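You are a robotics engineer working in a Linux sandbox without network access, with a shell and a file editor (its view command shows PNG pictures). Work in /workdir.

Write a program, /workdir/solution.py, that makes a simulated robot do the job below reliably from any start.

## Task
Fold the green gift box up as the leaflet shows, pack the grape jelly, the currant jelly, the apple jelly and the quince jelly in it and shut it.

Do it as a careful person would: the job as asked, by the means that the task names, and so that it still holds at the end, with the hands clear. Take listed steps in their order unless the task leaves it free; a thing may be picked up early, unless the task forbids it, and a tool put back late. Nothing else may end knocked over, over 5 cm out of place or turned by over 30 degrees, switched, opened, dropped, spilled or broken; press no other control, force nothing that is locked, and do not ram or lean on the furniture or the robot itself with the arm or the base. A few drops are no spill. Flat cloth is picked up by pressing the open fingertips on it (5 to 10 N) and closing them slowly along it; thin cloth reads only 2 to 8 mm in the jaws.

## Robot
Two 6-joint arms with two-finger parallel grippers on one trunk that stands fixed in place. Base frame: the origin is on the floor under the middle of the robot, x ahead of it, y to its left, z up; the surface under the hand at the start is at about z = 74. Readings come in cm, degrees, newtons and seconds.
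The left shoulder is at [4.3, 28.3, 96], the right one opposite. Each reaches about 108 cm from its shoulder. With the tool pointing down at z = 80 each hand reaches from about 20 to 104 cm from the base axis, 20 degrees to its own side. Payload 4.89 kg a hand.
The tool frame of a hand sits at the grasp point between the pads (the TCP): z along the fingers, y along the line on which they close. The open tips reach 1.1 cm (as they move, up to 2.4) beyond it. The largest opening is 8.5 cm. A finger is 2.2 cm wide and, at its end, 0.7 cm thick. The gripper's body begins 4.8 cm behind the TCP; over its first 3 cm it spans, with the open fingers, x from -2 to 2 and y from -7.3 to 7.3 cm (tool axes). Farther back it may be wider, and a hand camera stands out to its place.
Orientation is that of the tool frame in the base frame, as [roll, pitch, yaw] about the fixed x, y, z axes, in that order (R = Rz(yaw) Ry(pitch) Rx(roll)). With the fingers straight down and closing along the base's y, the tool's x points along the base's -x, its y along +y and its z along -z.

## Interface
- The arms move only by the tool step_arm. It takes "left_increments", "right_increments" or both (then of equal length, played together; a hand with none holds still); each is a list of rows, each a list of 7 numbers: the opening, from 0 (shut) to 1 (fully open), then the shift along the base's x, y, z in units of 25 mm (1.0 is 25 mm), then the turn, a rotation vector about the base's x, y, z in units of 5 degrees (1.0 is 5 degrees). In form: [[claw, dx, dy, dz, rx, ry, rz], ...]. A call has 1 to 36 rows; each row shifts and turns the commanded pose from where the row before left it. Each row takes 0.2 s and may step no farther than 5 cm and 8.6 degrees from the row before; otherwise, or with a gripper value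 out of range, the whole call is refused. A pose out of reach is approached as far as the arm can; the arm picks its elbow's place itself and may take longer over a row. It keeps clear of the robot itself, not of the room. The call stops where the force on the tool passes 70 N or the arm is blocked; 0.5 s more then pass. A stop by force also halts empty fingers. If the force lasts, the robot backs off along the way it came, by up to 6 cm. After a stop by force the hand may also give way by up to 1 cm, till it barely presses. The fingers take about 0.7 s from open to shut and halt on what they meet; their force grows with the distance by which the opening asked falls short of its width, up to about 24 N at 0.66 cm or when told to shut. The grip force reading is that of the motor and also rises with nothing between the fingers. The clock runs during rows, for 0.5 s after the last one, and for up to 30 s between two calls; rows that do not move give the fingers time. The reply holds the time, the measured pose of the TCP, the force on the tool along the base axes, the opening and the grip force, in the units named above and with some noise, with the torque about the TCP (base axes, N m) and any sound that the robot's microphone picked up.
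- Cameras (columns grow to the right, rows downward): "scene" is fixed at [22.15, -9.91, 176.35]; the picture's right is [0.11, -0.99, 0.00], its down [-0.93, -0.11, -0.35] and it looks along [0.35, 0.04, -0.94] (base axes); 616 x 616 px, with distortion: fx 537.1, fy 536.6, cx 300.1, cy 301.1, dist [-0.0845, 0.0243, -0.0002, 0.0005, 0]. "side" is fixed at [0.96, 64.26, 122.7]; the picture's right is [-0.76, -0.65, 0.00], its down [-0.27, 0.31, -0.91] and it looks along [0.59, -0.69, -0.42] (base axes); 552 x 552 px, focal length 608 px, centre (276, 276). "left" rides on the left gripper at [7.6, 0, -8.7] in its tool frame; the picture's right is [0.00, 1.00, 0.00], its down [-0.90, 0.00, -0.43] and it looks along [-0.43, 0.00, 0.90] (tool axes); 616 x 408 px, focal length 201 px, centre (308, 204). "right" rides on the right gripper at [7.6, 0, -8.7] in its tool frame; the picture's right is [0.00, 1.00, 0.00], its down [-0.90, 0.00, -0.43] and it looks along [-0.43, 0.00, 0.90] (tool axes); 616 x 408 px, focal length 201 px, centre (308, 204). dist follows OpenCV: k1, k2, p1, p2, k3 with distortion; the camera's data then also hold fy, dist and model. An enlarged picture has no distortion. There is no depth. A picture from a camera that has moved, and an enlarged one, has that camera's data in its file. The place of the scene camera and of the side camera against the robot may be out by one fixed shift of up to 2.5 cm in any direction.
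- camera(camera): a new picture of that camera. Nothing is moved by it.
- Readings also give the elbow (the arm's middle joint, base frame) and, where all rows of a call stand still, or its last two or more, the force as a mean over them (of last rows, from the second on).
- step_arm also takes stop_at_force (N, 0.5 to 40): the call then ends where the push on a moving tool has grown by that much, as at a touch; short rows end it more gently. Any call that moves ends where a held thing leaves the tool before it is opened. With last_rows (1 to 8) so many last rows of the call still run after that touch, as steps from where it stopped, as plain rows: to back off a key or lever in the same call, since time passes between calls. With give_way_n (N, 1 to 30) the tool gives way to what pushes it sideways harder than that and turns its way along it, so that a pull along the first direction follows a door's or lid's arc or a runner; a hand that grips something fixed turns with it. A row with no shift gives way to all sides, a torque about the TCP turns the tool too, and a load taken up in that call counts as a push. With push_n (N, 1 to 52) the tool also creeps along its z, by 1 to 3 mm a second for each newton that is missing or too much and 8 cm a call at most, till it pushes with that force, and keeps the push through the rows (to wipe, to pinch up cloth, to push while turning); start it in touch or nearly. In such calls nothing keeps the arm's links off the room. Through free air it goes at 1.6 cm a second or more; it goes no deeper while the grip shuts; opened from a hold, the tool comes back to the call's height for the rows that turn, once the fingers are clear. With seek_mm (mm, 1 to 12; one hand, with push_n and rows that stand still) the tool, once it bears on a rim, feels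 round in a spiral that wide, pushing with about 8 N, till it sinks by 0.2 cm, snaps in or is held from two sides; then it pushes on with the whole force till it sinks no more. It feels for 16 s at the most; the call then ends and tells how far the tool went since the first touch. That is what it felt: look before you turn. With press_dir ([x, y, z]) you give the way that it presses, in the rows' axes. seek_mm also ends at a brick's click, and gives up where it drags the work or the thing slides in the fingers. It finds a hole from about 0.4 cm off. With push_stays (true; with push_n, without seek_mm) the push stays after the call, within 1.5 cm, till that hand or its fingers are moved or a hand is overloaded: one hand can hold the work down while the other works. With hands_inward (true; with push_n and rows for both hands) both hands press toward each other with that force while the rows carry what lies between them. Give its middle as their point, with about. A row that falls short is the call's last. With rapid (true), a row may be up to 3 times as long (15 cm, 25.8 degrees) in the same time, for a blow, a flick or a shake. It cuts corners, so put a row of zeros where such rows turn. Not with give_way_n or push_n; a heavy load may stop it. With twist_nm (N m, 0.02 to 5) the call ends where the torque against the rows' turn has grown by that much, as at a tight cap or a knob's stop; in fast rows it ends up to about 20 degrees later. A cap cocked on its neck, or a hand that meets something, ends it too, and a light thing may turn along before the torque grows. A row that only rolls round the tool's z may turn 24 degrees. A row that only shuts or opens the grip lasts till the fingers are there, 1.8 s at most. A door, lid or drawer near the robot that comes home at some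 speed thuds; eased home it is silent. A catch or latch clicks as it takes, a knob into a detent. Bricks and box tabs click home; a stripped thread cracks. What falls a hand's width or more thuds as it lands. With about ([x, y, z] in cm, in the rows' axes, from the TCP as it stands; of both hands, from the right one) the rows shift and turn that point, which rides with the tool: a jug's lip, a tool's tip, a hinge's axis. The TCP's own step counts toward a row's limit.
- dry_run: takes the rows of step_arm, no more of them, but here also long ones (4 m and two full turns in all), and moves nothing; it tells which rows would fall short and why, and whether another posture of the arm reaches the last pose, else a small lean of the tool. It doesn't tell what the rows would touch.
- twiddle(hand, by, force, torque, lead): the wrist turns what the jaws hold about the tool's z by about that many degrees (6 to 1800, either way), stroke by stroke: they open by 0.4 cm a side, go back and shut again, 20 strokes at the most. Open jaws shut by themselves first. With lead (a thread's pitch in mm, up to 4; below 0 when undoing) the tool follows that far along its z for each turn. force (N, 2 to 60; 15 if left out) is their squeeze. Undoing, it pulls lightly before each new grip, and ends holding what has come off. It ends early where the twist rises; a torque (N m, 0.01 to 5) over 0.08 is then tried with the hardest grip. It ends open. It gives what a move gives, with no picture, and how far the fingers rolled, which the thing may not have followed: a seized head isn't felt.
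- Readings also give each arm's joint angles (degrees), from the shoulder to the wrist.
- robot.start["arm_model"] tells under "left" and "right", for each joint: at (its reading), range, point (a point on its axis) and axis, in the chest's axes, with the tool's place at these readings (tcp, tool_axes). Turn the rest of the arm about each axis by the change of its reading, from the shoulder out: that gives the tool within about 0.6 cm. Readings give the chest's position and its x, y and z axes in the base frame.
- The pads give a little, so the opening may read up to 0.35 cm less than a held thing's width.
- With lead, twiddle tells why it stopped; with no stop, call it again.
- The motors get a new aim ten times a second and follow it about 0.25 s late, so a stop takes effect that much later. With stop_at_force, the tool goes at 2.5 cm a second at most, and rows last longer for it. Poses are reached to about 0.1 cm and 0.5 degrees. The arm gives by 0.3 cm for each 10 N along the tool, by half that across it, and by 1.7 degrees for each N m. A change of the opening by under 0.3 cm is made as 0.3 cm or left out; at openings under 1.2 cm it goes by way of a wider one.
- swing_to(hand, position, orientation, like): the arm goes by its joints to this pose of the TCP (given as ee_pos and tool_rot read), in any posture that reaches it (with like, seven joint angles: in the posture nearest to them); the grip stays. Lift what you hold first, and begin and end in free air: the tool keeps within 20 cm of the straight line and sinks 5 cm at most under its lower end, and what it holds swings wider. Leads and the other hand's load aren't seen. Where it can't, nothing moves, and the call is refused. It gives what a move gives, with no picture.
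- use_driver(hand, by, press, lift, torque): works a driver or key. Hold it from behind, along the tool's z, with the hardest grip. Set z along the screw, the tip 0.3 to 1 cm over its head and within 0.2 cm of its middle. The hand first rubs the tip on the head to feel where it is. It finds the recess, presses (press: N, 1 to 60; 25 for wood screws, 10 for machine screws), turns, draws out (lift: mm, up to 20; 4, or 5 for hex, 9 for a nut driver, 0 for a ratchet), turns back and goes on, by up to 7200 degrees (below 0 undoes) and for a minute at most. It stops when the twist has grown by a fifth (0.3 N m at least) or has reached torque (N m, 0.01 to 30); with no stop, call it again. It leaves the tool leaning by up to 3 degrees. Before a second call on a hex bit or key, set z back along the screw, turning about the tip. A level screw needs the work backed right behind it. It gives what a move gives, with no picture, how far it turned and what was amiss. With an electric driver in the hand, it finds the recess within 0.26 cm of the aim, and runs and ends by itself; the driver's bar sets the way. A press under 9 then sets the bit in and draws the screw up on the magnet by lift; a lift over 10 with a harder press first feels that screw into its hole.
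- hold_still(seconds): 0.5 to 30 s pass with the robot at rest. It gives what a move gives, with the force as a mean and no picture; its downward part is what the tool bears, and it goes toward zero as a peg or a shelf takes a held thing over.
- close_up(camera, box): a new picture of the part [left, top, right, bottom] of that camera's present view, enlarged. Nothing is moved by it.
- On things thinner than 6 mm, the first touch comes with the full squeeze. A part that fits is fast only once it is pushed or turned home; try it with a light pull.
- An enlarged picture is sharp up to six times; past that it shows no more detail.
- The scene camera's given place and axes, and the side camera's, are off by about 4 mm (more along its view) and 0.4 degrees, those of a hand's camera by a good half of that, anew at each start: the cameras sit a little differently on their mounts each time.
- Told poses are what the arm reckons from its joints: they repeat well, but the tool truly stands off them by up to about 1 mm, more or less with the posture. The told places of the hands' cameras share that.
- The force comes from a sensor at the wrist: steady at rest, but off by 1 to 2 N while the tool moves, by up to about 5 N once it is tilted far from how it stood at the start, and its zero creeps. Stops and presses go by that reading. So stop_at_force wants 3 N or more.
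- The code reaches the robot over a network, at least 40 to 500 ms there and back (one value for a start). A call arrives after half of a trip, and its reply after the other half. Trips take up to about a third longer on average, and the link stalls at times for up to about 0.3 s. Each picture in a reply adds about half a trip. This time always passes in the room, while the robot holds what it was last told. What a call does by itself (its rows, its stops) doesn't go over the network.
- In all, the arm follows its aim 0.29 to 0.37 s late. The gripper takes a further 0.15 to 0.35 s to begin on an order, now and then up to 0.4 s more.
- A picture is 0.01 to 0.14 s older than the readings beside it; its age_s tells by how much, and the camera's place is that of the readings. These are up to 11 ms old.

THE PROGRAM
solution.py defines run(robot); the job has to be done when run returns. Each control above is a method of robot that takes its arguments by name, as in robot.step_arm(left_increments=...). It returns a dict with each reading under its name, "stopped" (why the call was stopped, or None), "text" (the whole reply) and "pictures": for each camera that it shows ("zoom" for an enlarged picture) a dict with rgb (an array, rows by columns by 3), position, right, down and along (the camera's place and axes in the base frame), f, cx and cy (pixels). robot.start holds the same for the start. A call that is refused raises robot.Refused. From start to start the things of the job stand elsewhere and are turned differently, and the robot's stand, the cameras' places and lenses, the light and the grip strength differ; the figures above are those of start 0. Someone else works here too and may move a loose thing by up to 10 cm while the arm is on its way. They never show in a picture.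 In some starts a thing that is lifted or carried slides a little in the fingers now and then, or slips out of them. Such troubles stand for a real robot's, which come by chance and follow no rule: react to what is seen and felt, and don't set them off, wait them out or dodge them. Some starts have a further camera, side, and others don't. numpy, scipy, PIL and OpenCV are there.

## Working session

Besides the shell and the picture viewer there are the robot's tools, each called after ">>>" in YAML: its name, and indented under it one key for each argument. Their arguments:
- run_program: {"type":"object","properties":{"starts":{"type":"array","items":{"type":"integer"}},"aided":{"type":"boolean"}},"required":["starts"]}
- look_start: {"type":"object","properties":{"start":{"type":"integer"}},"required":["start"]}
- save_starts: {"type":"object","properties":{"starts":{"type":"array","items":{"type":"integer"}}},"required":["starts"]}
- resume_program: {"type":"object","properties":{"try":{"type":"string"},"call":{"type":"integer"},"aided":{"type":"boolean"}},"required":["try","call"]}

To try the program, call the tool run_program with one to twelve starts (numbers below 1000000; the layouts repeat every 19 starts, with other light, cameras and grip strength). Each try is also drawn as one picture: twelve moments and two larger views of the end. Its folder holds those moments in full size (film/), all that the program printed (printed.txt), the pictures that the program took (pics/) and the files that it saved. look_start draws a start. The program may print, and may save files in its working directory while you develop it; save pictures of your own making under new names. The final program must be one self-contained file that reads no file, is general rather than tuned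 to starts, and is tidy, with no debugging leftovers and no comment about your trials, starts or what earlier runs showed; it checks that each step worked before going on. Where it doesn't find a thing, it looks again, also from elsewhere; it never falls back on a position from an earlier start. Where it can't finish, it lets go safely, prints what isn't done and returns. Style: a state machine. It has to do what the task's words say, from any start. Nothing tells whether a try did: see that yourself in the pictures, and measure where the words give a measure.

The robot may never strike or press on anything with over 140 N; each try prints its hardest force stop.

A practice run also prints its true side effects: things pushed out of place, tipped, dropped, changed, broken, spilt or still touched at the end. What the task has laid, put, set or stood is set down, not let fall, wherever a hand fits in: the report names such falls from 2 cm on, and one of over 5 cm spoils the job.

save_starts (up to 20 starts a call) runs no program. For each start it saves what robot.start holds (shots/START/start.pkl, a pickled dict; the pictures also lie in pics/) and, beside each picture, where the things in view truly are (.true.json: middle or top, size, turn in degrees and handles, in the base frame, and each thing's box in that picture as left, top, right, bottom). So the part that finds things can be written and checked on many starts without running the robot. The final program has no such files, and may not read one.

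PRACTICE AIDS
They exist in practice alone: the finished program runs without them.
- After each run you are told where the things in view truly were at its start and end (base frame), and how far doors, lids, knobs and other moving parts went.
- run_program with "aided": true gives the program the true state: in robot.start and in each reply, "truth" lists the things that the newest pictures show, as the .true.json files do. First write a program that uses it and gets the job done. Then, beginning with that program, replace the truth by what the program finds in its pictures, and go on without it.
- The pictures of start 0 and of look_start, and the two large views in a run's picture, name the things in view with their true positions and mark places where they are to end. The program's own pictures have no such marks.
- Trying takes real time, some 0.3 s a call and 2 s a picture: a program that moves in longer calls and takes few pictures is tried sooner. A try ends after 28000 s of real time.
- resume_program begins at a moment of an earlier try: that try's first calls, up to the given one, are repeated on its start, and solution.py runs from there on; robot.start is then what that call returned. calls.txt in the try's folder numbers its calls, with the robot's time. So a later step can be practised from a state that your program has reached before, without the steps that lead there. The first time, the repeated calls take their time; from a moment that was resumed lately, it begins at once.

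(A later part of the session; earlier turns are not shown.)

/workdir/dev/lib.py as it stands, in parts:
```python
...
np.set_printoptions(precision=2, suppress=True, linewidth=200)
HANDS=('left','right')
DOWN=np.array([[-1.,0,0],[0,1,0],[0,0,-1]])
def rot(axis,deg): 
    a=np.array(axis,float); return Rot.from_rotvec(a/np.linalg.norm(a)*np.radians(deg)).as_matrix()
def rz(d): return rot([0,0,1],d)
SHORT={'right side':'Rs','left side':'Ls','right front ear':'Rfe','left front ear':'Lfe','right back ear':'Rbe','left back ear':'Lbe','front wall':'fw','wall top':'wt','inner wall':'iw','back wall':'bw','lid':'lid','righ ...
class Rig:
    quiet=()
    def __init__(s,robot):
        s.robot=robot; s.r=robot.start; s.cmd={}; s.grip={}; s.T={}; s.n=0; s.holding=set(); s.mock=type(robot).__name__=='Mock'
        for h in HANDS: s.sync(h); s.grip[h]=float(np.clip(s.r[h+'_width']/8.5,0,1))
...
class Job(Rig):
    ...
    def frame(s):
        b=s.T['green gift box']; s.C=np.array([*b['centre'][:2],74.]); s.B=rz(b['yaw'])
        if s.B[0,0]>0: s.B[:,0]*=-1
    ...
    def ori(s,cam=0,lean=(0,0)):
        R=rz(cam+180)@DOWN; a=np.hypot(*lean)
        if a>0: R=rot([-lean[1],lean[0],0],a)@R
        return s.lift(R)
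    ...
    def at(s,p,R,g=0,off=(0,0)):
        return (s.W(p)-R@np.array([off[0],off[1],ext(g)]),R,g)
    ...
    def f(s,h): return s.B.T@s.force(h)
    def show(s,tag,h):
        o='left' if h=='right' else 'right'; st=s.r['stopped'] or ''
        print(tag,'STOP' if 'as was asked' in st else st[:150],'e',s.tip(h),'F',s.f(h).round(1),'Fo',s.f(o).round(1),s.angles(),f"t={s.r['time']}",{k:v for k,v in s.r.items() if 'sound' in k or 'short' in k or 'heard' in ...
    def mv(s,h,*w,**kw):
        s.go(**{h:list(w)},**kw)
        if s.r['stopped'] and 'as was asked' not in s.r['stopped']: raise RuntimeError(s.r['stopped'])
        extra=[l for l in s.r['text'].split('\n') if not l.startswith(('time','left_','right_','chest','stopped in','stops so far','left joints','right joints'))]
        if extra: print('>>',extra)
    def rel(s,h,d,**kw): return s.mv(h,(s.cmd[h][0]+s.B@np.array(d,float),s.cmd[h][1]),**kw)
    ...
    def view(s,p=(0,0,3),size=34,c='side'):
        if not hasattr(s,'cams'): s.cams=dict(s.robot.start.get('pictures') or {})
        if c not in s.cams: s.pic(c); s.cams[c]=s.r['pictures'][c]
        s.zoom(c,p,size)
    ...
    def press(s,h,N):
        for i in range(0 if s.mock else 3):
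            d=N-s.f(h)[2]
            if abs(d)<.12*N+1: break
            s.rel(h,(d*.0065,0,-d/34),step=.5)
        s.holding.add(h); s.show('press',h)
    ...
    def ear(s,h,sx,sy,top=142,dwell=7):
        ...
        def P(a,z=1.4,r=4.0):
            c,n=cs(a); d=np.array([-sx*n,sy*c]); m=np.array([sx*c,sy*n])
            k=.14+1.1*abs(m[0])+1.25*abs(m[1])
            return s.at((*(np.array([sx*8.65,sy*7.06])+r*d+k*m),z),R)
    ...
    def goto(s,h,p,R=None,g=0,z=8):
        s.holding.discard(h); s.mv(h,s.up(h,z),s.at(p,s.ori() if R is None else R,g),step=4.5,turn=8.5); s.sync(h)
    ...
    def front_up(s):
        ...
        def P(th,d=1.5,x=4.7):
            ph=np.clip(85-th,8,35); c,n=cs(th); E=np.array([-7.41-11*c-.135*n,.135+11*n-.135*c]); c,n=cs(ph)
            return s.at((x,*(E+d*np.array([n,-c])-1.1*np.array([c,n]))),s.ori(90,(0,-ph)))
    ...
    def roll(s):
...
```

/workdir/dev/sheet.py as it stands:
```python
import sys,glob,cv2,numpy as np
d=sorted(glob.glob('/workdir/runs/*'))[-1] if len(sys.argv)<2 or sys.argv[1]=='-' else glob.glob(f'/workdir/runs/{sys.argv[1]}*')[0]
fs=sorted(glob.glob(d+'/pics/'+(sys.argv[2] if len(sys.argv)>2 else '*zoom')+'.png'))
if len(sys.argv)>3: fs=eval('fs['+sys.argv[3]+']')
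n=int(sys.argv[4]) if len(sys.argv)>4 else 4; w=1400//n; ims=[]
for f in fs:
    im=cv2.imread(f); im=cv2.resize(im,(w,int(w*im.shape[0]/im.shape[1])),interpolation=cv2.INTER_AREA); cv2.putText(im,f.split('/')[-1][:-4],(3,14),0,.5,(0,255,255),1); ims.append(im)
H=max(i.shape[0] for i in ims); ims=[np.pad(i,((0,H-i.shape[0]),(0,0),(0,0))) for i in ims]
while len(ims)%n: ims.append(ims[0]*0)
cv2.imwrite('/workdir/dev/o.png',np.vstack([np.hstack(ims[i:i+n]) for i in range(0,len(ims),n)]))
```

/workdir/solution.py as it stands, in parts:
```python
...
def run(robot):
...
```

>>> run_program:
  starts: [9,28,6]
  aided: true

```text
start 9: the program crashed; ended at 168 s after 67 calls; force stops 1, the hardest at 70 N; side effects: jelly box is still touched; jelly box right back ear is still touched; picture: runs/022_start9/film.png
truly, at the start (base frame, cm): green gift box middle [74.7, -4.5, 74.1], turned -177.0 degrees; grape jelly middle [65.4, 17.2, 76.0], turned 47.0 degrees; green gift box inside top [74.7, -4.7, 74.3], turned -177.0 degrees; currant jelly middle [86.6, -45.1, 76.0], turned -155.0 degrees; apple jelly middle [78.8, 20.2, 76.0], turned 85.0 degrees; quince jelly middle [82.4, -37.7, 76.0], turned 5.0 degrees; green gift box inner wall middle [74.0, 11.2, 74.1], turned to -0.0 degrees (shut 90.0, open 0.0); green gift box right front ear middle [63.1, 5.0, 74.1], turned to -0.0 degrees (shut 90.0, open 0.0); green gift box wall top middle [74.2, 8.3, 74.1], turned to -0.0 degrees (shut 90.0, open 0.0); green gift box lid flap middle [76.0, -32.9, 74.1], turned to 0.0 degrees (shut 90.0, open 0.0); green gift box front wall middle [74.3, 5.4, 74.1], turned to -0.0 degrees (shut 90.0, open 0.0); green gift box right lid wing middle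 [65.5, -24.7, 74.1], turned to 0.0 degrees (shut 90.0, open 0.0); green gift box lid middle [75.6, -23.9, 74.1], turned to 0.0 degrees (shut 90.0, open 0.0); yellow round brick middle [64.5, -60.7, 75.2], turned -86.0 degrees; green gift box right side middle [63.5, -5.0, 74.1], turned to -0.0 degrees (shut 90.0, open 0.0); green gift box left front ear middle [85.5, 6.0, 74.1], turned to -0.0 degrees (shut 90.0, open 0.0)
truly, at the end (base frame, cm): green gift box middle [68.0, -3.2, 74.1], turned -178.0 degrees; grape jelly middle [65.4, 17.3, 76.0], turned 48.0 degrees; green gift box inside top [68.0, -3.4, 74.3], turned -178.0 degrees; currant jelly middle [86.6, -45.1, 76.0], turned -155.0 degrees; apple jelly middle [78.8, 20.2, 76.0], turned 85.0 degrees; quince jelly middle [82.4, -37.7, 76.0], turned 5.0 degrees; green gift box right back ear middle [57.9, -13.1, 76.4], turned to -32.1 degrees (shut 90.0, open 0.0); green gift box front wall middle [67.6, 6.7, 74.2], turned to 0.2 degrees (shut 90.0, open 0.0); green gift box left front ear middle [73.6, 4.5, 76.9], turned to 82.3 degrees (shut 90.0, open 0.0); green gift box right front ear middle [61.6, 4.0, 77.1], turned to 82.9 degrees (shut 90.0, open 0.0); green gift box left side middle [76.8, -2.9, 76.7], turned to 86.8 degrees (shut 90.0, open 0.0); green gift box right side middle [59.0, -3.6, 76.7], turned to 81.1 degrees (shut 90.0, open 0.0); green gift box wall top middle [67.5, 9.6, 74.2], turned to 0.3 degrees (shut 90.0, open 0.0); green gift box left back ear middle [74.3, -10.5, 76.9], turned to 81.8 degrees (shut 90.0, open 0.0); green gift box right lid wing middle [58.7, -23.4, 74.2], turned to 0.0 degrees (shut 90.0, open 0.0); green gift box inner wall middle [67.4, 12.5, 74.2],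 turned to 0.0 degrees (shut 90.0, open 0.0)
truly, parts that move: green gift box inner wall turns from 90 (shut) to 0 (open) degrees: -0 at the start, -0 to -0 on the way, 0 at the end; green gift box right front ear turns from 90 (shut) to 0 (open) degrees: -0 at the start, -74.1 to 140.4 on the way, 82.9 at the end; green gift box wall top turns from 90 (shut) to 0 (open) degrees: -0 at the start, -0 to 0.3 on the way, 0.3 at the end; green gift box lid flap turns from 90 (shut) to 0 (open) degrees: 0 at the start, 0 to 0 on the way, 0 at the end; green gift box front wall turns from 90 (shut) to 0 (open) degrees: -0 at the start, -0 to 0.2 on the way, 0.2 at the end; green gift box right lid wing turns from 90 (shut) to 0 (open) degrees: 0 at the start, 0 to 0 on the way, 0 at the end; green gift box lid turns from 90 (shut) to 0 (open) degrees: 0 at the start, 0 to 0 on the way, -0 at the end; green gift box right side turns from 90 (shut) to 0 (open) degrees: -0 at the start, -0 to 159.5 on the way, 81.1 at the end
3.0, 74.1] -178.0 t0 t=98.9 
sides  e [-9.84 -3.58  7.94] F [ 0.5 -0.   0.6] Fo [ 7.8  0.7 47.2] Rs=94 Ls=93 Rfe=-41 Lfe=-37 Rbe=-41 Lbe=-37 | [68.1, -3.0, 74.1] -178.0 t0 t=98.9 
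press  e [-0.03  2.97  0.34] F [ 1.1  0.2 16.8] Fo [-0.4  0.2  0.3] Rs=94 Ls=93 Rfe?=-41 Lfe=-37 Rbe=-41 Lbe=-37 | [68.1, -3.1, 74.1] -178.0 t0 t=107.3 
ear  e [-4.78 -5.04  1.45] F [ 0.2 -0.9  0.7] Fo [ 4.9  3.4 15.7] Rs=94 Ls=88 Rfe?=-41 Lfe=140 Rbe=-41 Lbe=-37 | [67.9, -3.2, 74.1] -177.0 t0 t=111.8 
done  e [ -5.62 -10.17   8.04] F [-0.3  0.  -0.1] Fo [ 3.9  2.6 15.6] Rs=94 Ls=86 Rfe?=-41 Lfe=82 Rbe=-41 Lbe=-37 | [67.9, -3.2, 74.1] -177.0 t0 t=122.2 
ear  e [ 4.82 -5.    1.42] F [ 0.4 -1.5  0. ] Fo [ 0.6  3.6 14.6] Rs=89 Ls=86 Rfe=140 Lfe=82 Rbe=-41 Lbe=-37 | [68.1, -3.3, 74.1] -178.0 t0 t=128.4 
done  e [  5.72 -10.19   8.03] F [ 1.  -0.5  0.1] Fo [ 1.1  2.7 14.6] Rs=86 Ls=86 Rfe=83 Lfe=82 Rbe=-41 Lbe=-37 | [68.1, -3.2, 74.1] -178.0 t0 t=138.8 
press  e [-0.   -1.92  0.35] F [-0.3 -1.5 18.4] Fo [ 0.1 -0.1  0. ] Rs=86 Ls=86 Rfe=83 Lfe=82 Rbe?=-41 Lbe=-37 | [68.0, -3.2, 74.1] -178.0 t0 t=150.6 
ear  e [-4.76  4.99  1.42] F [0.2 0.1 0. ] Fo [-0.4 -1.5 18.7] Rs=86 Ls=89 Rfe=83 Lfe=82 Rbe?=-41 Lbe=139 | [68.0, -3.2, 74.1] -178.0 t0 t=155.1 
done  e [-5.65 10.18  7.99] F [-0.  -0.5  0.1] Fo [-0.7 -1.1 18.2] Rs=86 Ls=87 Rfe=83 Lfe=82 Rbe?=-41 Lbe=82 | [68.0, -3.2, 74.1] -178.0 t0 t=165.5 
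Traceback (most recent call last):
  File "solution.py", line 214, in run
    g.ears(); g.view(); g.show('ears',g.F)
    ~~~~~~^^
  File "solution.py", line 175, in ears
    for sx in (-1,1): s.ear(s.L,sx,1)
                      ~~~~~^^^^^^^^^^
  File "solution.py", line 156, in ear
    s.mv(h,s.up(h),P(-32,8),P(-32),*[P(a) for a in np.linspace(-20,top,14)],step=4,turn=8.5); s.show('ear',h)
    ~~~~^^^^^^^^^^^^^^^^^^^^^^^^^^^^^^^^^^^^^^^^^^^^^^^^^^^^^^^^^^^^^^^^^^^^^^^^^^^^^^^^^^^^
  File "solution.py", line 94, in mv
    if s.r['stopped'] and 'as was asked' not in s.r['stopped']: raise RuntimeError(s.r['stopped'])
                                                                ^^^^^^^^^^^^^^^^^^^^^^^^^^^^^^^^^^
RuntimeError: stopped in row 9 (right hand): the force on the tool passed its limit at 70 N (the readings are from after the stop); the commanded pose is now the measured one

start 28: the program crashed; ended at 157 s after 67 calls; force stops 1, the hardest at 70 N; side effects: jelly box is still touched; jelly box right back ear is still touched; picture: runs/022_start28/film.png
truly, at the start (base frame, cm): green gift box middle [74.7, -4.5, 74.1], turned -177.0 degrees; grape jelly middle [65.4, 17.2, 76.0], turned 47.0 degrees; green gift box inside top [74.7, -4.7, 74.3], turned -177.0 degrees; currant jelly middle [86.7, -45.0, 76.0], turned -155.0 degrees; apple jelly middle [78.8, 20.2, 76.0], turned 85.0 degrees; quince jelly middle [82.5, -37.7, 76.0], turned 5.0 degrees; green gift box right lid wing middle [65.5, -24.7, 74.1], turned to 0.0 degrees (shut 90.0, open 0.0); green gift box right front ear middle [63.1, 5.0, 74.1], turned to -0.0 degrees (shut 90.0, open 0.0); green gift box inner wall middle [74.0, 11.2, 74.1], turned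 to -0.0 degrees (shut 90.0, open 0.0); green gift box wall top middle [74.2, 8.4, 74.1], turned to -0.0 degrees (shut 90.0, open 0.0); green gift box front wall middle [74.3, 5.5, 74.1], turned to -0.0 degrees (shut 90.0, open 0.0); green gift box lid flap middle [76.0, -32.9, 74.1], turned to 0.0 degrees (shut 90.0, open 0.0); green gift box right back ear middle [64.0, -14.9, 74.1], turned to 0.0 degrees (shut 90.0, open 0.0); green gift box lid middle [75.6, -23.9, 74.1], turned to 0.0 degrees (shut 90.0, open 0.0); green gift box right side middle [63.5, -5.0, 74.1], turned to -0.0 degrees (shut 90.0, open 0.0); black two-by-four brick middle [58.3, -62.1, 75.2], turned 93.0 degrees
truly, at the end (base frame, cm): green gift box middle [68.2, -3.2, 74.1], turned -179.0 degrees; grape jelly middle [65.4, 17.3, 76.0], turned 47.0 degrees; green gift box inside top [68.2, -3.4, 74.3], turned -179.0 degrees; currant jelly middle [86.7, -45.0, 76.0], turned -155.0 degrees; apple jelly middle [78.8, 20.2, 76.0], turned 85.0 degrees; quince jelly middle [82.5, -37.7, 76.0], turned 5.0 degrees; green gift box right back ear middle [57.7, -12.8, 76.4], turned to -32.6 degrees (shut 90.0, open 0.0); green gift box front wall middle [68.0, 6.8, 74.2], turned to 0.3 degrees (shut 90.0, open 0.0); green gift box left front ear middle [74.0, 4.4, 76.9], turned to 81.7 degrees (shut 90.0, open 0.0); green gift box right front ear middle [61.9, 4.1, 77.1], turned to 83.7 degrees (shut 90.0, open 0.0); green gift box left side middle [77.0, -3.1, 76.7], turned to 86.8 degrees (shut 90.0, open 0.0); green gift box right side middle [59.1, -3.3, 76.7], turned to 81.2 degrees (shut 90.0, open 0.0); green gift box wall top middle [68.0, 9.7, 74.2], turned to 0.5 degrees (shut 90.0,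 open 0.0); green gift box left back ear middle [74.2, -10.6, 76.9], turned to 81.6 degrees (shut 90.0, open 0.0); green gift box right lid wing middle [58.3, -23.1, 74.2], turned to 0.0 degrees (shut 90.0, open 0.0); green gift box inner wall middle [68.0, 12.5, 74.2], turned to 0.0 degrees (shut 90.0, open 0.0)
truly, parts that move: green gift box right lid wing turns from 90 (shut) to 0 (open) degrees: 0 at the start, 0 to 0 on the way, 0 at the end; green gift box right front ear turns from 90 (shut) to 0 (open) degrees: -0 at the start, -73.1 to 142.1 on the way, 83.7 at the end; green gift box inner wall turns from 90 (shut) to 0 (open) degrees: -0 at the start, -0 to -0 on the way, 0 at the end; green gift box wall top turns from 90 (shut) to 0 (open) degrees: -0 at the start, -0 to 0.5 on the way, 0.5 at the end; green gift box front wall turns from 90 (shut) to 0 (open) degrees: -0 at the start, -0 to 0.3 on the way, 0.3 at the end; green gift box lid flap turns from 90 (shut) to 0 (open) degrees: 0 at the start, 0 to 0 on the way, 0 at the end; green gift box right back ear turns from 90 (shut) to 0 (open) degrees: 0 at the start, -73 to 0.1 on the way, -32.6 at the end; green gift box lid turns from 90 (shut) to 0 (open) degrees: 0 at the start, 0 to 0 on the way, -0 at the end
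des  e [-9.93 -3.55  7.96] F [ 0.4 -0.1  0.2] Fo [ 5.6  1.2 48.7] Rs=94 Ls=93 Rfe=-40 Lfe=-37 Rbe=-40 Lbe=-37 | [68.3, -3.0, 74.1] -178.0 t0 t=90.8 
press  e [-0.01  3.    0.36] F [-1.8  0.4 16.8] Fo [-0.3  0.2 -0.5] Rs=94 Ls=93 Rfe?=-40 Lfe=-37 Rbe=-40 Lbe=-37 | [68.2, -3.1, 74.1] -178.0 t0 t=99.2 
ear  e [-4.73 -4.99  1.39] F [ 0.2 -1.  -0.4] Fo [ 2.   2.6 17.6] Rs=94 Ls=88 Rfe?=-40 Lfe=139 Rbe=-40 Lbe=-37 wt=0 | [68.0, -3.2, 74.1] -177.0 t0 t=104.4 
done  e [ -5.57 -10.24   8.08] F [-0.1  0.3 -0.1] Fo [ 1.4  2.1 17. ] Rs=94 Ls=86 Rfe?=-40 Lfe=82 Rbe=-40 Lbe=-37 wt=0 | [68.1, -3.2, 74.1] -177.0 t0 t=114.5 
ear  e [ 4.86 -5.02  1.39] F [-0.6 -1.1  0.6] Fo [-2.5  4.4 17.6] Rs=88 Ls=86 Rfe=142 Lfe=82 Rbe=-40 Lbe=-37 wt=0 | [68.3, -3.3, 74.1] -179.0 t0 t=119.7 
done  e [  5.7  -10.23   8.  ] F [-0.8 -0.7 -1. ] Fo [-2.4  3.4 17.6] Rs=86 Ls=86 Rfe=84 Lfe=82 Rbe=-40 Lbe=-37 wt=0 | [68.3, -3.3, 74.1] -179.0 t0 t=129.7 
press  e [ 0.03 -1.92  0.37] F [-1.9  1.8 17.2] Fo [0.4 0.4 0. ] Rs=86 Ls=86 Rfe=84 Lfe=82 Rbe?=-40 Lbe=-37 wt=0 | [68.2, -3.3, 74.1] -179.0 t0 t=140.5 
ear  e [-4.74  4.96  1.39] F [0.5 0.8 0.8] Fo [-0.7  0.  17.4] Rs=86 Ls=89 Rfe=84 Lfe=82 Rbe?=-40 Lbe=139 wt=0 | [68.1, -3.2, 74.1] -179.0 t0 t=144.8 
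done  e [-5.58 10.21  8.02] F [ 0.3  0.2 -0.1] Fo [-0.6 -0.6 17.7] Rs=86 Ls=87 Rfe=84 Lfe=82 Rbe?=-40 Lbe=82 wt=0 | [68.1, -3.2, 74.1] -179.0 t0 t=154.9 
Traceback (most recent call last):
  File "solution.py", line 214, in run
    g.ears(); g.view(); g.show('ears',g.F)
    ~~~~~~^^
  File "solution.py", line 175, in ears
    for sx in (-1,1): s.ear(s.L,sx,1)
                      ~~~~~^^^^^^^^^^
  File "solution.py", line 156, in ear
    s.mv(h,s.up(h),P(-32,8),P(-32),*[P(a) for a in np.linspace(-20,top,14)],step=4,turn=8.5); s.show('ear',h)
    ~~~~^^^^^^^^^^^^^^^^^^^^^^^^^^^^^^^^^^^^^^^^^^^^^^^^^^^^^^^^^^^^^^^^^^^^^^^^^^^^^^^^^^^^
  File "solution.py", line 94, in mv
    if s.r['stopped'] and 'as was asked' not in s.r['stopped']: raise RuntimeError(s.r['stopped'])
                                                                ^^^^^^^^^^^^^^^^^^^^^^^^^^^^^^^^^^
RuntimeError: stopped in row 9 (right hand): the force on the tool passed its limit at 70 N (the readings are from after the stop); the commanded pose is now the measured one

start 6: the program crashed; ended at 167 s after 67 calls; force stops 1, the hardest at 86 N; side effects: jelly box is still touched; jelly box right back ear is still touched; picture: runs/022_start6/film.png
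truly, at the start (base frame, cm): green gift box middle [63.9, 1.7, 74.1], turned -169.0 degrees; grape jelly middle [59.6, 31.8, 76.0], turned 16.0 degrees; green gift box inside top [63.9, 1.6, 74.3], turned -169.0 degrees; currant jelly middle [54.8, -32.3, 76.0], turned -116.0 degrees; apple jelly middle [82.9, 32.1, 76.0], turned 86.0 degrees; quince jelly middle [77.7, -35.2, 76.0], turned 25.0 degrees; green gift box inner wall middle [61.0, 17.2, 74.1], turned to -0.0 degrees (shut 90.0, open 0.0); green gift box wall top middle [61.5, 14.4, 74.1], turned to -0.0 degrees (shut 90.0, open 0.0); green gift box lid middle [67.4, -17.4, 74.1], turned to 0.0 degrees (shut 90.0, open 0.0); green gift box right lid wing middle [57.5, -19.5, 74.1], turned to 0.0 degrees (shut 90.0, open 0.0); green gift box front wall middle [62.0, 11.5, 74.1], turned to -0.0 degrees (shut 90.0, open 0.0); green gift box lid flap middle [69.0, -26.2, 74.1], turned to 0.0 degrees (shut 90.0, open 0.0); green gift box left front ear middle [73.0, 13.6, 74.1], turned to -0.0 degrees (shut 90.0, open 0.0); green gift box back wall middle [65.7, -8.1, 74.1], turned to -0.0 degrees (shut 90.0, open 0.0); green gift box right back ear middle [54.7, -10.1, 74.1], turned to 0.0 degrees (shut 90.0, open 0.0); green gift box right front ear middle [51.0, 9.5, 74.1], turned to -0.0 degrees (shut 90.0, open 0.0)
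truly, at the end (base frame, cm): green gift box middle [67.2, -1.7, 74.1], turned -180.0 degrees; grape jelly middle [59.6, 31.8, 76.0], turned 16.0 degrees; green gift box inside top [67.2, -1.9, 74.3], turned -180.0 degrees; currant jelly middle [54.8, -32.3, 76.0], turned -116.0 degrees; apple jelly middle [82.9, 32.1, 76.0], turned 86.0 degrees; quince jelly middle [77.7, -35.2, 76.0], turned 25.0 degrees; green gift box right back ear middle [56.9, -11.4, 76.4], turned to -24.5 degrees (shut 90.0, open 0.0); green gift box front wall middle [67.2, 8.3, 74.2], turned to 0.4 degrees (shut 90.0, open 0.0); green gift box left front ear middle [73.1, 5.9, 76.9], turned to 79.5 degrees (shut 90.0, open 0.0); green gift box right front ear middle [60.9, 5.8, 77.2], turned to 81.7 degrees (shut 90.0, open 0.0); green gift box left side middle [76.0, -1.7, 76.7], turned to 86.1 degrees (shut 90.0, open 0.0); green gift box right side middle [58.0, -1.7, 76.7], turned to 78.7 degrees (shut 90.0, open 0.0); green gift box wall top middle [67.2, 11.2, 74.2], turned to 0.2 degrees (shut 90.0, open 0.0); green gift box right lid wing middle [57.1, -21.5, 74.2], turned to 0.0 degrees (shut 90.0, open 0.0); green gift box left back ear middle [73.2, -9.2, 76.9], turned to 82.1 degrees (shut 90.0, open 0.0); green gift box inner wall middle [67.2, 14.0, 74.2], turned to 0.0 degrees (shut 90.0, open 0.0)
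truly, parts that move: green gift box inner wall turns from 90 (shut) to 0 (open) degrees: -0 at the start, -0 to -0 on the way, 0 at the end; green gift box wall top turns from 90 (shut) to 0 (open) degrees: -0 at the start, -0 to 0.2 on the way, 0.2 at the end; green gift box lid turns from 90 (shut) to 0 (open) degrees: 0 at the start, 0 to 0 on the way, -0 at the end; green gift box right lid wing turns from 90 (shut) to 0 (open) degrees: 0 at the start, 0 to 0 on the way, 0 at the end; green gift box front wall turns from 90 (shut) to 0 (open) degrees: -0 at the start, -0 to 0.4 on the way, 0.4 at the end; green gift box lid flap turns from 90 (shut) to 0 (open) degrees: 0 at the start, 0 to 0 on the way, 0 at the end; green gift box left front ear turns from 90 (shut) to 0 (open) degrees: -0 at the start, -68.8 to 136.2 on the way, 79.5 at the end; green gift box back wall turns from 90 (shut) to 0 (open) degrees: -0 at the start, -0 to -0 on the way, 0 at the end
 -1.7, 74.1] -179.0 t0 t=96.8 
sides  e [-9.93 -3.38  7.98] F [ 0.1 -0.1  0.2] Fo [ 6.1  1.3 48.4] Rs=94 Ls=93 Rfe=-41 Lfe=-37 Rbe=-41 Lbe=-37 | [67.2, -1.7, 74.1] -179.0 t0 t=96.8 
press  e [0.04 3.08 0.38] F [-2.3  1.  17.8] Fo [ 0.1 -0.  -0.1] Rs=94 Ls=93 Rfe?=-41 Lfe=-37 Rbe=-41 Lbe=-37 | [67.2, -1.7, 74.1] -179.0 t0 t=106.9 
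ear  e [-4.75 -5.16  1.45] F [ 0.3 -0.6 -0.3] Fo [ 0.5  2.4 18.2] Rs=94 Ls=87 Rfe?=-41 Lfe=136 Rbe=-41 Lbe=-37 | [67.1, -1.8, 74.1] -179.0 t0 t=112.2 
done  e [ -5.58 -10.39   8.07] F [ 0.   0.  -0.3] Fo [ 0.4  2.2 18.4] Rs=94 Ls=86 Rfe?=-41 Lfe=80 Rbe=-40 Lbe=-37 | [67.1, -1.8, 74.1] -179.0 t0 t=122.8 
ear  e [ 4.85 -5.2   1.5 ] F [-0.1 -1.   0.1] Fo [-1.2  2.7 17.7] Rs=90 Ls=86 Rfe=139 Lfe=80 Rbe=-40 Lbe=-37 | [67.2, -1.8, 74.1] -180.0 t0 t=128.0 
done  e [  5.7  -10.39   8.05] F [-0.1  0.2  0. ] Fo [-1.2  2.2 17.3] Rs=86 Ls=86 Rfe=82 Lfe=80 Rbe=-40 Lbe=-37 | [67.2, -1.8, 74.1] -180.0 t0 t=138.5 
press  e [ 0.02 -2.04  0.33] F [-2.2 -0.3 18.3] Fo [-0.1  0.7  0.1] Rs=86 Ls=86 Rfe=82 Lfe=80 Rbe?=-40 Lbe=-37 | [67.1, -1.8, 74.1] -180.0 t0 t=149.8 
ear  e [-4.74  4.99  1.43] F [0.3 0.2 0.1] Fo [-1.   0.1 18.6] Rs=86 Ls=89 Rfe=82 Lfe=80 Rbe?=-40 Lbe=140 | [67.1, -1.8, 74.1] -180.0 t0 t=154.3 
done  e [-5.6  10.24  8.  ] F [-1.2  0.1 -0.2] Fo [-0.9 -0.4 18.3] Rs=86 Ls=86 Rfe=82 Lfe=80 Rbe?=-40 Lbe=82 | [67.1, -1.8, 74.1] -180.0 t0 t=164.6 
Traceback (most recent call last):
  File "solution.py", line 214, in run
    g.ears(); g.view(); g.show('ears',g.F)
    ~~~~~~^^
  File "solution.py", line 175, in ears
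    for sx in (-1,1): s.ear(s.L,sx,1)
                      ~~~~~^^^^^^^^^^
  File "solution.py", line 156, in ear
    s.mv(h,s.up(h),P(-32,8),P(-32),*[P(a) for a in np.linspace(-20,top,14)],step=4,turn=8.5); s.show('ear',h)
    ~~~~^^^^^^^^^^^^^^^^^^^^^^^^^^^^^^^^^^^^^^^^^^^^^^^^^^^^^^^^^^^^^^^^^^^^^^^^^^^^^^^^^^^^
  File "solution.py", line 94, in mv
    if s.r['stopped'] and 'as was asked' not in s.r['stopped']: raise RuntimeError(s.r['stopped'])
                                                                ^^^^^^^^^^^^^^^^^^^^^^^^^^^^^^^^^^
RuntimeError: stopped in row 10 (right hand): the force on the tool passed its limit at 86 N (the readings are from after the stop); the commanded pose is now the measured one
```

```bash
cd /workdir && tail -4 runs/022_start9/calls.txt && python3 - <<'E'
s=open('dev/lib.py').read()
s=s.replace("P(-32,8),P(-32),*[P(a) for a in np.linspace(-20,top,14)]","P(-65,8),P(-65),*[P(a) for a in np.linspace(-50,top,16)]")
s=s.replace("HANDS=('left','right')","HANDS=('left','right')\nimport builtins,traceback\ndef print(*a):\n    with open('log.txt','a') as f: builtins.print(*a,file=f)\ndef run(robot):\n    try: main(robot)\n    except Exception as e:\n        if type(robot).__name__=='Mock': raise\n        print(traceback.format_exc()[-700:]); builtins.print('ERR',str(e)[:100])\n")
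open('dev/lib.py','w').write(s)
open('dev/e15.py','w').write('''def main(robot):
    g=Job(robot); F,L=g.F,g.L
    if not g.mock: g.press(F,20)
    g.ear(L,1,1); g.view(); g.show('ears',g.F)
    g.goto(L,(0,12,8),g.ori(0,(0,30)))
    if not g.mock:
        g.rel(F,(0,0,-.0)); g.press(F,20); g.rel(F,(0,6,0),step=1.5)
    g.goto(F,(0,-12,8),g.ori(0,(0,-30))); g.view(); g.frame()
    g.front_up(); g.roll()
''')
E
cat > dev/last.sh <<'E'
#!/bin/bash
# print the newest run's log (or that of runs/$2*)
d=$(ls -d /workdir/runs/$2* | tail -1); echo $d; cat $d/log.txt $d/printed.txt 2>/dev/null | cut -c1-${1:-230}
E
cat dev/lib.py dev/e15.py > solution.py
```

```text
64 155.1 s step_arm
65 163.0 s step_arm
66 165.5 s step_arm
67 167.9 s step_arm
```

>>> resume_program:
  try: "022_start9"
  call: 66
  aided: true

```text
start 9: the program ran to its end; ended at 266 s after 57 calls; force stops 0; side effects: jelly box is still touched; picture: runs/023_start9/film.png
truly, at the start (base frame, cm): green gift box middle [74.7, -4.5, 74.1], turned -177.0 degrees; grape jelly middle [65.4, 17.2, 76.0], turned 47.0 degrees; green gift box inside top [74.7, -4.7, 74.3], turned -177.0 degrees; currant jelly middle [86.6, -45.1, 76.0], turned -155.0 degrees; apple jelly middle [78.8, 20.2, 76.0], turned 85.0 degrees; quince jelly middle [82.4, -37.7, 76.0], turned 5.0 degrees; green gift box inner wall middle [74.0, 11.2, 74.1], turned to -0.0 degrees (shut 90.0, open 0.0); green gift box right front ear middle [63.1, 5.0, 74.1], turned to -0.0 degrees (shut 90.0, open 0.0); green gift box wall top middle [74.2, 8.3, 74.1], turned to -0.0 degrees (shut 90.0, open 0.0); green gift box lid flap middle [76.0, -32.9, 74.1], turned to 0.0 degrees (shut 90.0, open 0.0); green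 gift box front wall middle [74.3, 5.4, 74.1], turned to -0.0 degrees (shut 90.0, open 0.0); green gift box right lid wing middle [65.5, -24.7, 74.1], turned to 0.0 degrees (shut 90.0, open 0.0); green gift box lid middle [75.6, -23.9, 74.1], turned to 0.0 degrees (shut 90.0, open 0.0); yellow round brick middle [64.5, -60.7, 75.2], turned -86.0 degrees; green gift box right side middle [63.5, -5.0, 74.1], turned to -0.0 degrees (shut 90.0, open 0.0); green gift box left front ear middle [85.5, 6.0, 74.1], turned to -0.0 degrees (shut 90.0, open 0.0)
truly, at the end (base frame, cm): green gift box middle [68.2, -8.6, 74.1], turned -177.0 degrees; grape jelly middle [65.4, 17.3, 76.0], turned 48.0 degrees; green gift box inside top [68.2, -8.8, 74.3], turned -177.0 degrees; currant jelly middle [86.6, -45.1, 76.0], turned -155.0 degrees; apple jelly middle [78.8, 20.2, 76.0], turned 85.0 degrees; quince jelly middle [82.4, -37.7, 76.0], turned 5.0 degrees; green gift box back wall middle [68.7, -18.6, 74.2], turned to 0.1 degrees (shut 90.0, open 0.0); green gift box right back ear middle [62.8, -16.4, 76.7], turned to 81.8 degrees (shut 90.0, open 0.0); green gift box left back ear middle [74.4, -15.8, 76.7], turned to 81.6 degrees (shut 90.0, open 0.0); green gift box inner wall middle [67.8, -0.3, 80.3], turned to 35.7 degrees (shut 90.0, open 0.0); green gift box wall top middle [67.7, 1.8, 78.5], turned to 56.3 degrees (shut 90.0, open 0.0); green gift box front wall middle [67.8, 0.4, 76.2], turned to 52.0 degrees (shut 90.0, open 0.0); green gift box left front ear middle [73.5, -1.1, 76.7], turned to 87.7 degrees (shut 90.0, open 0.0); green gift box right front ear middle [62.1, -1.7, 76.7], turned to 87.4 degrees (shut 90.0, open 0.0); green gift box right side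 middle [59.6, -9.1, 76.7], turned to 90.1 degrees (shut 90.0, open 0.0); green gift box left side middle [76.8, -8.2, 76.7], turned to 90.5 degrees (shut 90.0, open 0.0)
truly, parts that move: green gift box inner wall turns from 90 (shut) to 0 (open) degrees: -0 at the start, -0 to 67.3 on the way, 35.7 at the end; green gift box right front ear turns from 90 (shut) to 0 (open) degrees: -0 at the start, -74.1 to 140.4 on the way, 87.4 at the end; green gift box wall top turns from 90 (shut) to 0 (open) degrees: -0 at the start, -0 to 98.4 on the way, 56.3 at the end; green gift box lid flap turns from 90 (shut) to 0 (open) degrees: 0 at the start, 0 to 0 on the way, 0 at the end; green gift box front wall turns from 90 (shut) to 0 (open) degrees: -0 at the start, -0 to 90.6 on the way, 52 at the end; green gift box right lid wing turns from 90 (shut) to 0 (open) degrees: 0 at the start, 0 to 0 on the way, 0 at the end; green gift box lid turns from 90 (shut) to 0 (open) degrees: 0 at the start, 0 to 0 on the way, 0 at the end; green gift box right side turns from 90 (shut) to 0 (open) degrees: -0 at the start, -0 to 159.5 on the way, 90.1 at the end
```

```bash
cd /workdir && ls runs/023*; dev/last.sh; python3 dev/sheet.py - '*zoom' '-9:' 3
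```

```text
calls.txt
film
film.png
log.txt
pics
printed.txt
solution.py
/workdir/runs/023_start9
press  e [-0.08 -1.93  0.36] F [-0.7 -1.1 18.2] Fo [-0.  -0.5  0.1] Rs=86 Ls=87 Rfe=83 Lfe=82 Lbe=82 | [68.0, -3.2, 74.1] -178.0 t0 t=165.5 
ear  e [4.79 5.07 1.42] F [-0.4  0.6  0.3] Fo [-0.2 -1.4 18.6] Rs=90 Ls=87 Rfe=83 Lfe=82 Rbe=139 Lbe=82 | [68.0, -3.2, 74.1] -178.0 t0 t=171.2 
done  e [ 5.75 10.26  8.02] F [ 0.3 -0.3 -0.3] Fo [-0.1 -1.5 19. ] Rs=87 Ls=87 Rfe=83 Lfe=82 Rbe=82 Lbe=82 | [68.0, -3.2, 74.1] -178.0 t0 t=181.6 
ears  e [-0.08 -1.92  0.36] F [-0.1 -1.5 19. ] Fo [ 0.3 -0.3 -0.3] Rs=87 Ls=87 Rfe=83 Lfe=82 Rbe=82 Lbe=82 | [68.0, -3.2, 74.1] -178.0 t0 t=181.6 
press  e [-0.08 -1.92  0.36] F [-0.3 -1.2 18.6] Fo [ 2.4 -0.2  0. ] Rs=87 Ls=87 Rfe=83 Lfe=82 Rbe=82 Lbe=82 | [68.0, -3.3, 74.1] -178.0 t0 t=185.3 
pinch  e [8.67 3.46 1.87] F [ 1.1 -0.4 -0.6] Fo [-0.2 -0.4 -0.5] Rs=90 Ls=87 Rfe=83 Lfe?=82 Rbe=82 Lbe=82 | [68.3, -8.9, 74.2] -177.0 t0 t=202.2 
0.28
lifted  e [8.66 3.49 6.38] F [ 1.   0.  -1.2] Fo [-0.1 -0.4 -0.6] Rs=78 Ls?=87 Rfe=83 Lfe?=82 Rbe=82 Lbe=82 | [68.1, -8.9, 76.9] -177.0 t13 t=204.1 
under  e [  4.73 -18.11   0.69] F [ 1.  -1.5 -0.3] Fo [ 0.9  0.1 -0.9] Rs=77 Ls?=87 Rfe=83 Lfe=82 Rbe=82 Lbe=82 | [68.1, -8.9, 76.9] -177.0 t13 t=206.8 
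down  e [8.63 3.53 1.93] F [1.2 0.3 0.2] Fo [ 0.9 -1.9 -0.4] Rs=90 Ls?=87 Rfe=83 Lfe=82 Rbe=82 Lbe=82 fw=8 wt=4 iw=4 | [68.4, -9.0, 74.3] -177.0 t0 t=209.1 
press  e [8.68 3.53 1.79] F [ 1.3  0.8 13.1] Fo [ 1.  -2.3 -0.3] Rs=90 Ls?=87 Rfe=83 Lfe=82 Rbe=82 Lbe=82 fw=9 wt=4 iw=4 | [68.3, -9.0, 74.1] -177.0 t0 t=211.2 
up  e [  4.67 -16.87   4.03] F [ 0.5 -1.7 -1.4] Fo [ 1.8  0.1 13.9] Rs=90 Ls?=87 Rfe=83 Lfe=82 Rbe=82 Lbe=82 fw=23 wt=9 iw=8 | [68.3, -9.0, 74.2] -177.0 t0 t=213.5 
up  e [  4.73 -13.83   7.51] F [ 0.3 -2.4 -1.1] Fo [ 1.3  0.6 13.8] Rs=90 Ls?=87 Rfe=87 Lfe=83 Rbe=82 Lbe=82 fw=48 wt=9 iw=8 | [68.3, -9.0, 74.2] -177.0 t0 t=215.4 
up  e [ 4.74 -9.61  9.49] F [-0.2 -2.1  1. ] Fo [ 1.1  0.8 13.4] Rs=90 Ls?=87 Rfe=89 Lfe=88 Rbe=82 Lbe=82 fw=77 wt=8 iw=7 | [68.3, -9.0, 74.1] -177.0 t0 t=217.5 
back  e [  4.71 -16.24   5.  ] F [ 0.7 -0.4 -0.3] Fo [ 1.9  0.8 14. ] Rs=90 Ls?=87 Rfe=86 Lfe=82 Rbe=82 Lbe=82 fw=42 wt=1 iw=1 | [68.3, -9.0, 74.1] -177.0 t0 t=225.0 
rest  e [  4.71 -16.33   4.95] F [ 0.8 -0.4 -0.2] Fo [ 0.6 -0.4 -0.1] Rs=90 Ls?=87 Rfe=86 Lfe=82 Rbe=82 Lbe=82 fw=42 wt=1 iw=1 | [68.3, -9.0, 74.2] -177.0 t0 t=228.0 
press  e [0.03 5.01 0.35] F [ 2.6 -2.8 29. ] Fo [-0.8 -0.6  0.3] Rs=90 Ls=85 Rfe=86 Lfe=82 Rbe=82 Lbe=82 fw=42 wt=1 iw=1 | [68.3, -9.0, 74.1] -177.0 t0 t=243.9 
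wall  e [-0.01 -8.66  9.06] F [-0.3 -1.8  1.1] Fo [ 2.1 -3.  28.7] Rs=90 Ls=84 Rfe=89 Lfe=89 Rbe=82 Lbe=82 fw=86 wt=4 iw=4 | [68.3, -9.0, 74.1] -177.0 t0 t=246.9 
roll45  e [-0.01 -5.65  8.48] F [-2.  -3.3  2.7] Fo [ 2.6 -2.1 28.8] Rs=90 Ls=84 Rfe=90 Lfe=92 Rbe=82 Lbe=82 fw=91 wt=31 iw=13 | [68.3, -9.1, 74.1] -177.0 t0 t=250.0 
roll80  e [-0.01 -4.26  6.34] F [-0.6 -1.3  4.3] Fo [ 2.4 -2.1 29.2] Rs=90 Ls=86 Rfe=90 Lfe=95 Rbe=82 Lbe=82 fw=90 wt=66 iw=13 | [68.3, -9.1, 74.1] -177.0 t0 t=252.6 
roll115  e [-0.05 -2.02  3.97] F [-1.1 -0.4  4.1] Fo [ 1.8 -2.1 28.8] Rs=90 Ls=90 Rfe=90 Lfe=93 Rbe=82 Lbe=82 fw=90 wt=97 iw=13 | [68.3, -9.1, 74.1] -177.0 t0 t=254.6 
roll135  e [-0.05 -2.55  2.74] F [-0.8  1.6  5.3] Fo [ 2.6 -1.9 29.2] Rs=90 Ls=90 Rfe=90 Lfe=91 Rbe=82 Lbe=82 fw=90 wt=98 iw=32 | [68.3, -9.1, 74.1] -177.0 t0 t=256.6 
roll155  e [ 0.01 -3.54  1.67] F [-1.8  2.2  3.5] Fo [ 2.1 -2.4 28.9] Rs=90 Ls=90 Rfe=90 Lfe=90 Rbe=82 Lbe=82 fw=90 wt=98 iw=54 | [68.3, -9.1, 74.1] -177.0 t0 t=258.7 
roll170  e [ 0.02 -4.11  1.55] F [ 1.  15.2  5.7] Fo [ 2.1 -2.4 28.9] Rs=90 Ls=90 Rfe=90 Lfe=90 Rbe=82 Lbe=82 fw=89 wt=97 iw=63 | [68.3, -9.1, 74.1] -177.0 t0 t=260.5 
roll182  e [ 0.08 -4.51  1.61] F [ 0.2 26.5  7.9] Fo [  2.1 -10.1  29.7] Rs=90 Ls=90 Rfe=90 Lfe=90 Rbe=82 Lbe=82 fw=89 wt=96 iw=64 | [68.2, -8.7, 74.1] -177.0 t0 t=262.3 
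roll186  e [ 0.08 -4.7   1.64] F [ 0.1 27.1  7.6] Fo [  1.4 -13.3  29.3] Rs=90 Ls=90 Rfe=90 Lfe=90 Rbe=82 Lbe=82 fw=89 wt=94 iw=67 | [68.2, -8.6, 74.1] -177.0 t0 t=263.7 
open  e [ 0.04 -3.06  6.96] F [-0.7 -0.3 -0.1] Fo [  1.8 -12.1  29.5] Rs=90 Ls=90 Rfe=87 Lfe=88 Rbe=82 Lbe=82 fw=52 wt=56 iw=36 | [68.2, -8.6, 74.1] -177.0 t0 t=265.6 
```

View /workdir/dev/o.png

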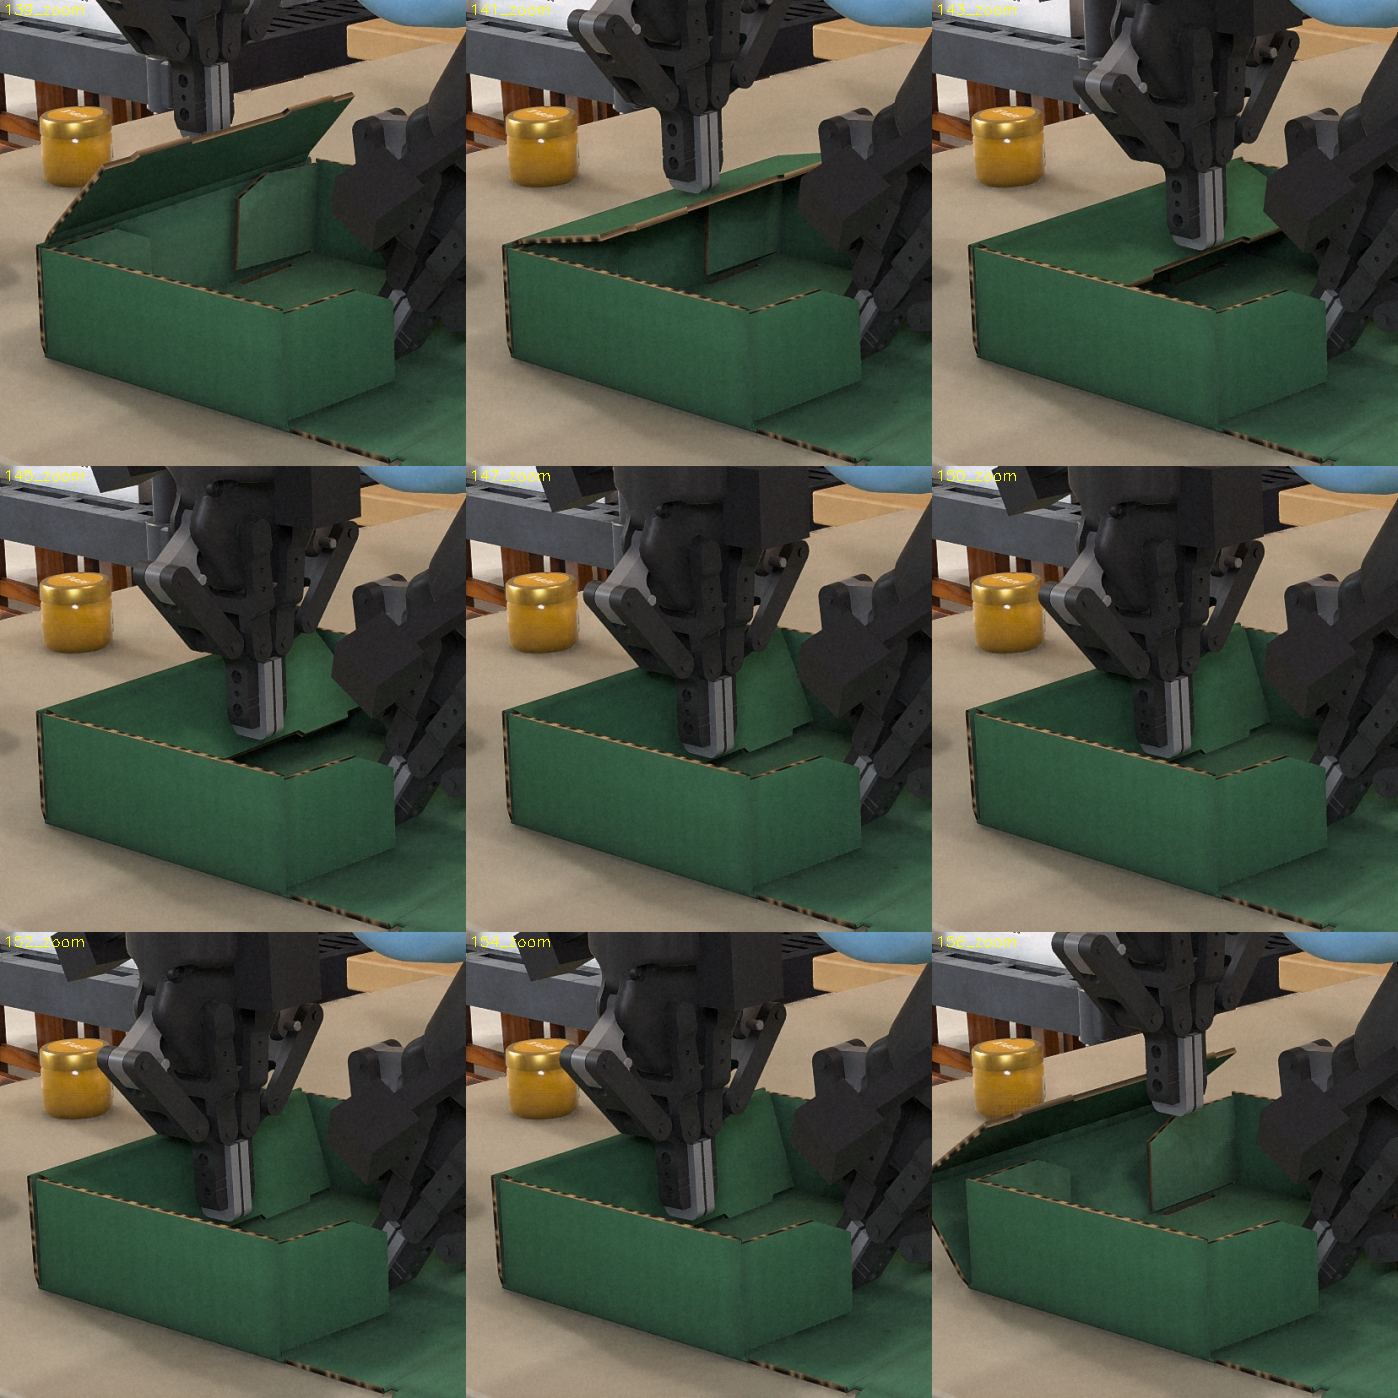

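```bash
cd /workdir && tail -14 runs/023_start9/calls.txt | tr '\n' ';' && cat > dev/e16.py <<'E'
def main(robot):
    g=Job(robot); F,L=g.F,g.L; s=g; g.quiet=('Rbe','Lbe','Rs','Ls'); R=s.ori(-90)
    s.holding={F,L}
    s.press(L,48)
    s.mv(F,s.at((0,-3.6,1.1),R),s.at((0,-3.8,.55),R)); s.show('low',F)
    for i in range(14):
        s.rel(F,(0,-.3,.07)); s.show('push',F)
        if s.f(F)[1]>52 or 'click' in s.r['text']: break
    s.view((0,-6,4),22)
    s.rel(F,(0,2.5,0)); s.show('back',F); s.rel(F,(0,0,6));  s.view((0,-6,4),22); s.show('up',F)
E
cat dev/lib.py dev/e16.py > solution.py
```

```text
110 254.6 s step_arm;111 254.8 s close_up;112 256.6 s step_arm;113 256.9 s close_up;114 258.7 s step_arm;115 258.9 s close_up;116 260.5 s step_arm;117 260.7 s close_up;118 262.3 s step_arm;119 262.5 s close_up;120 263.7 s step_arm;121 263.9 s close_up;122 265.6 s step_arm;123 265.8 s close_up;
```

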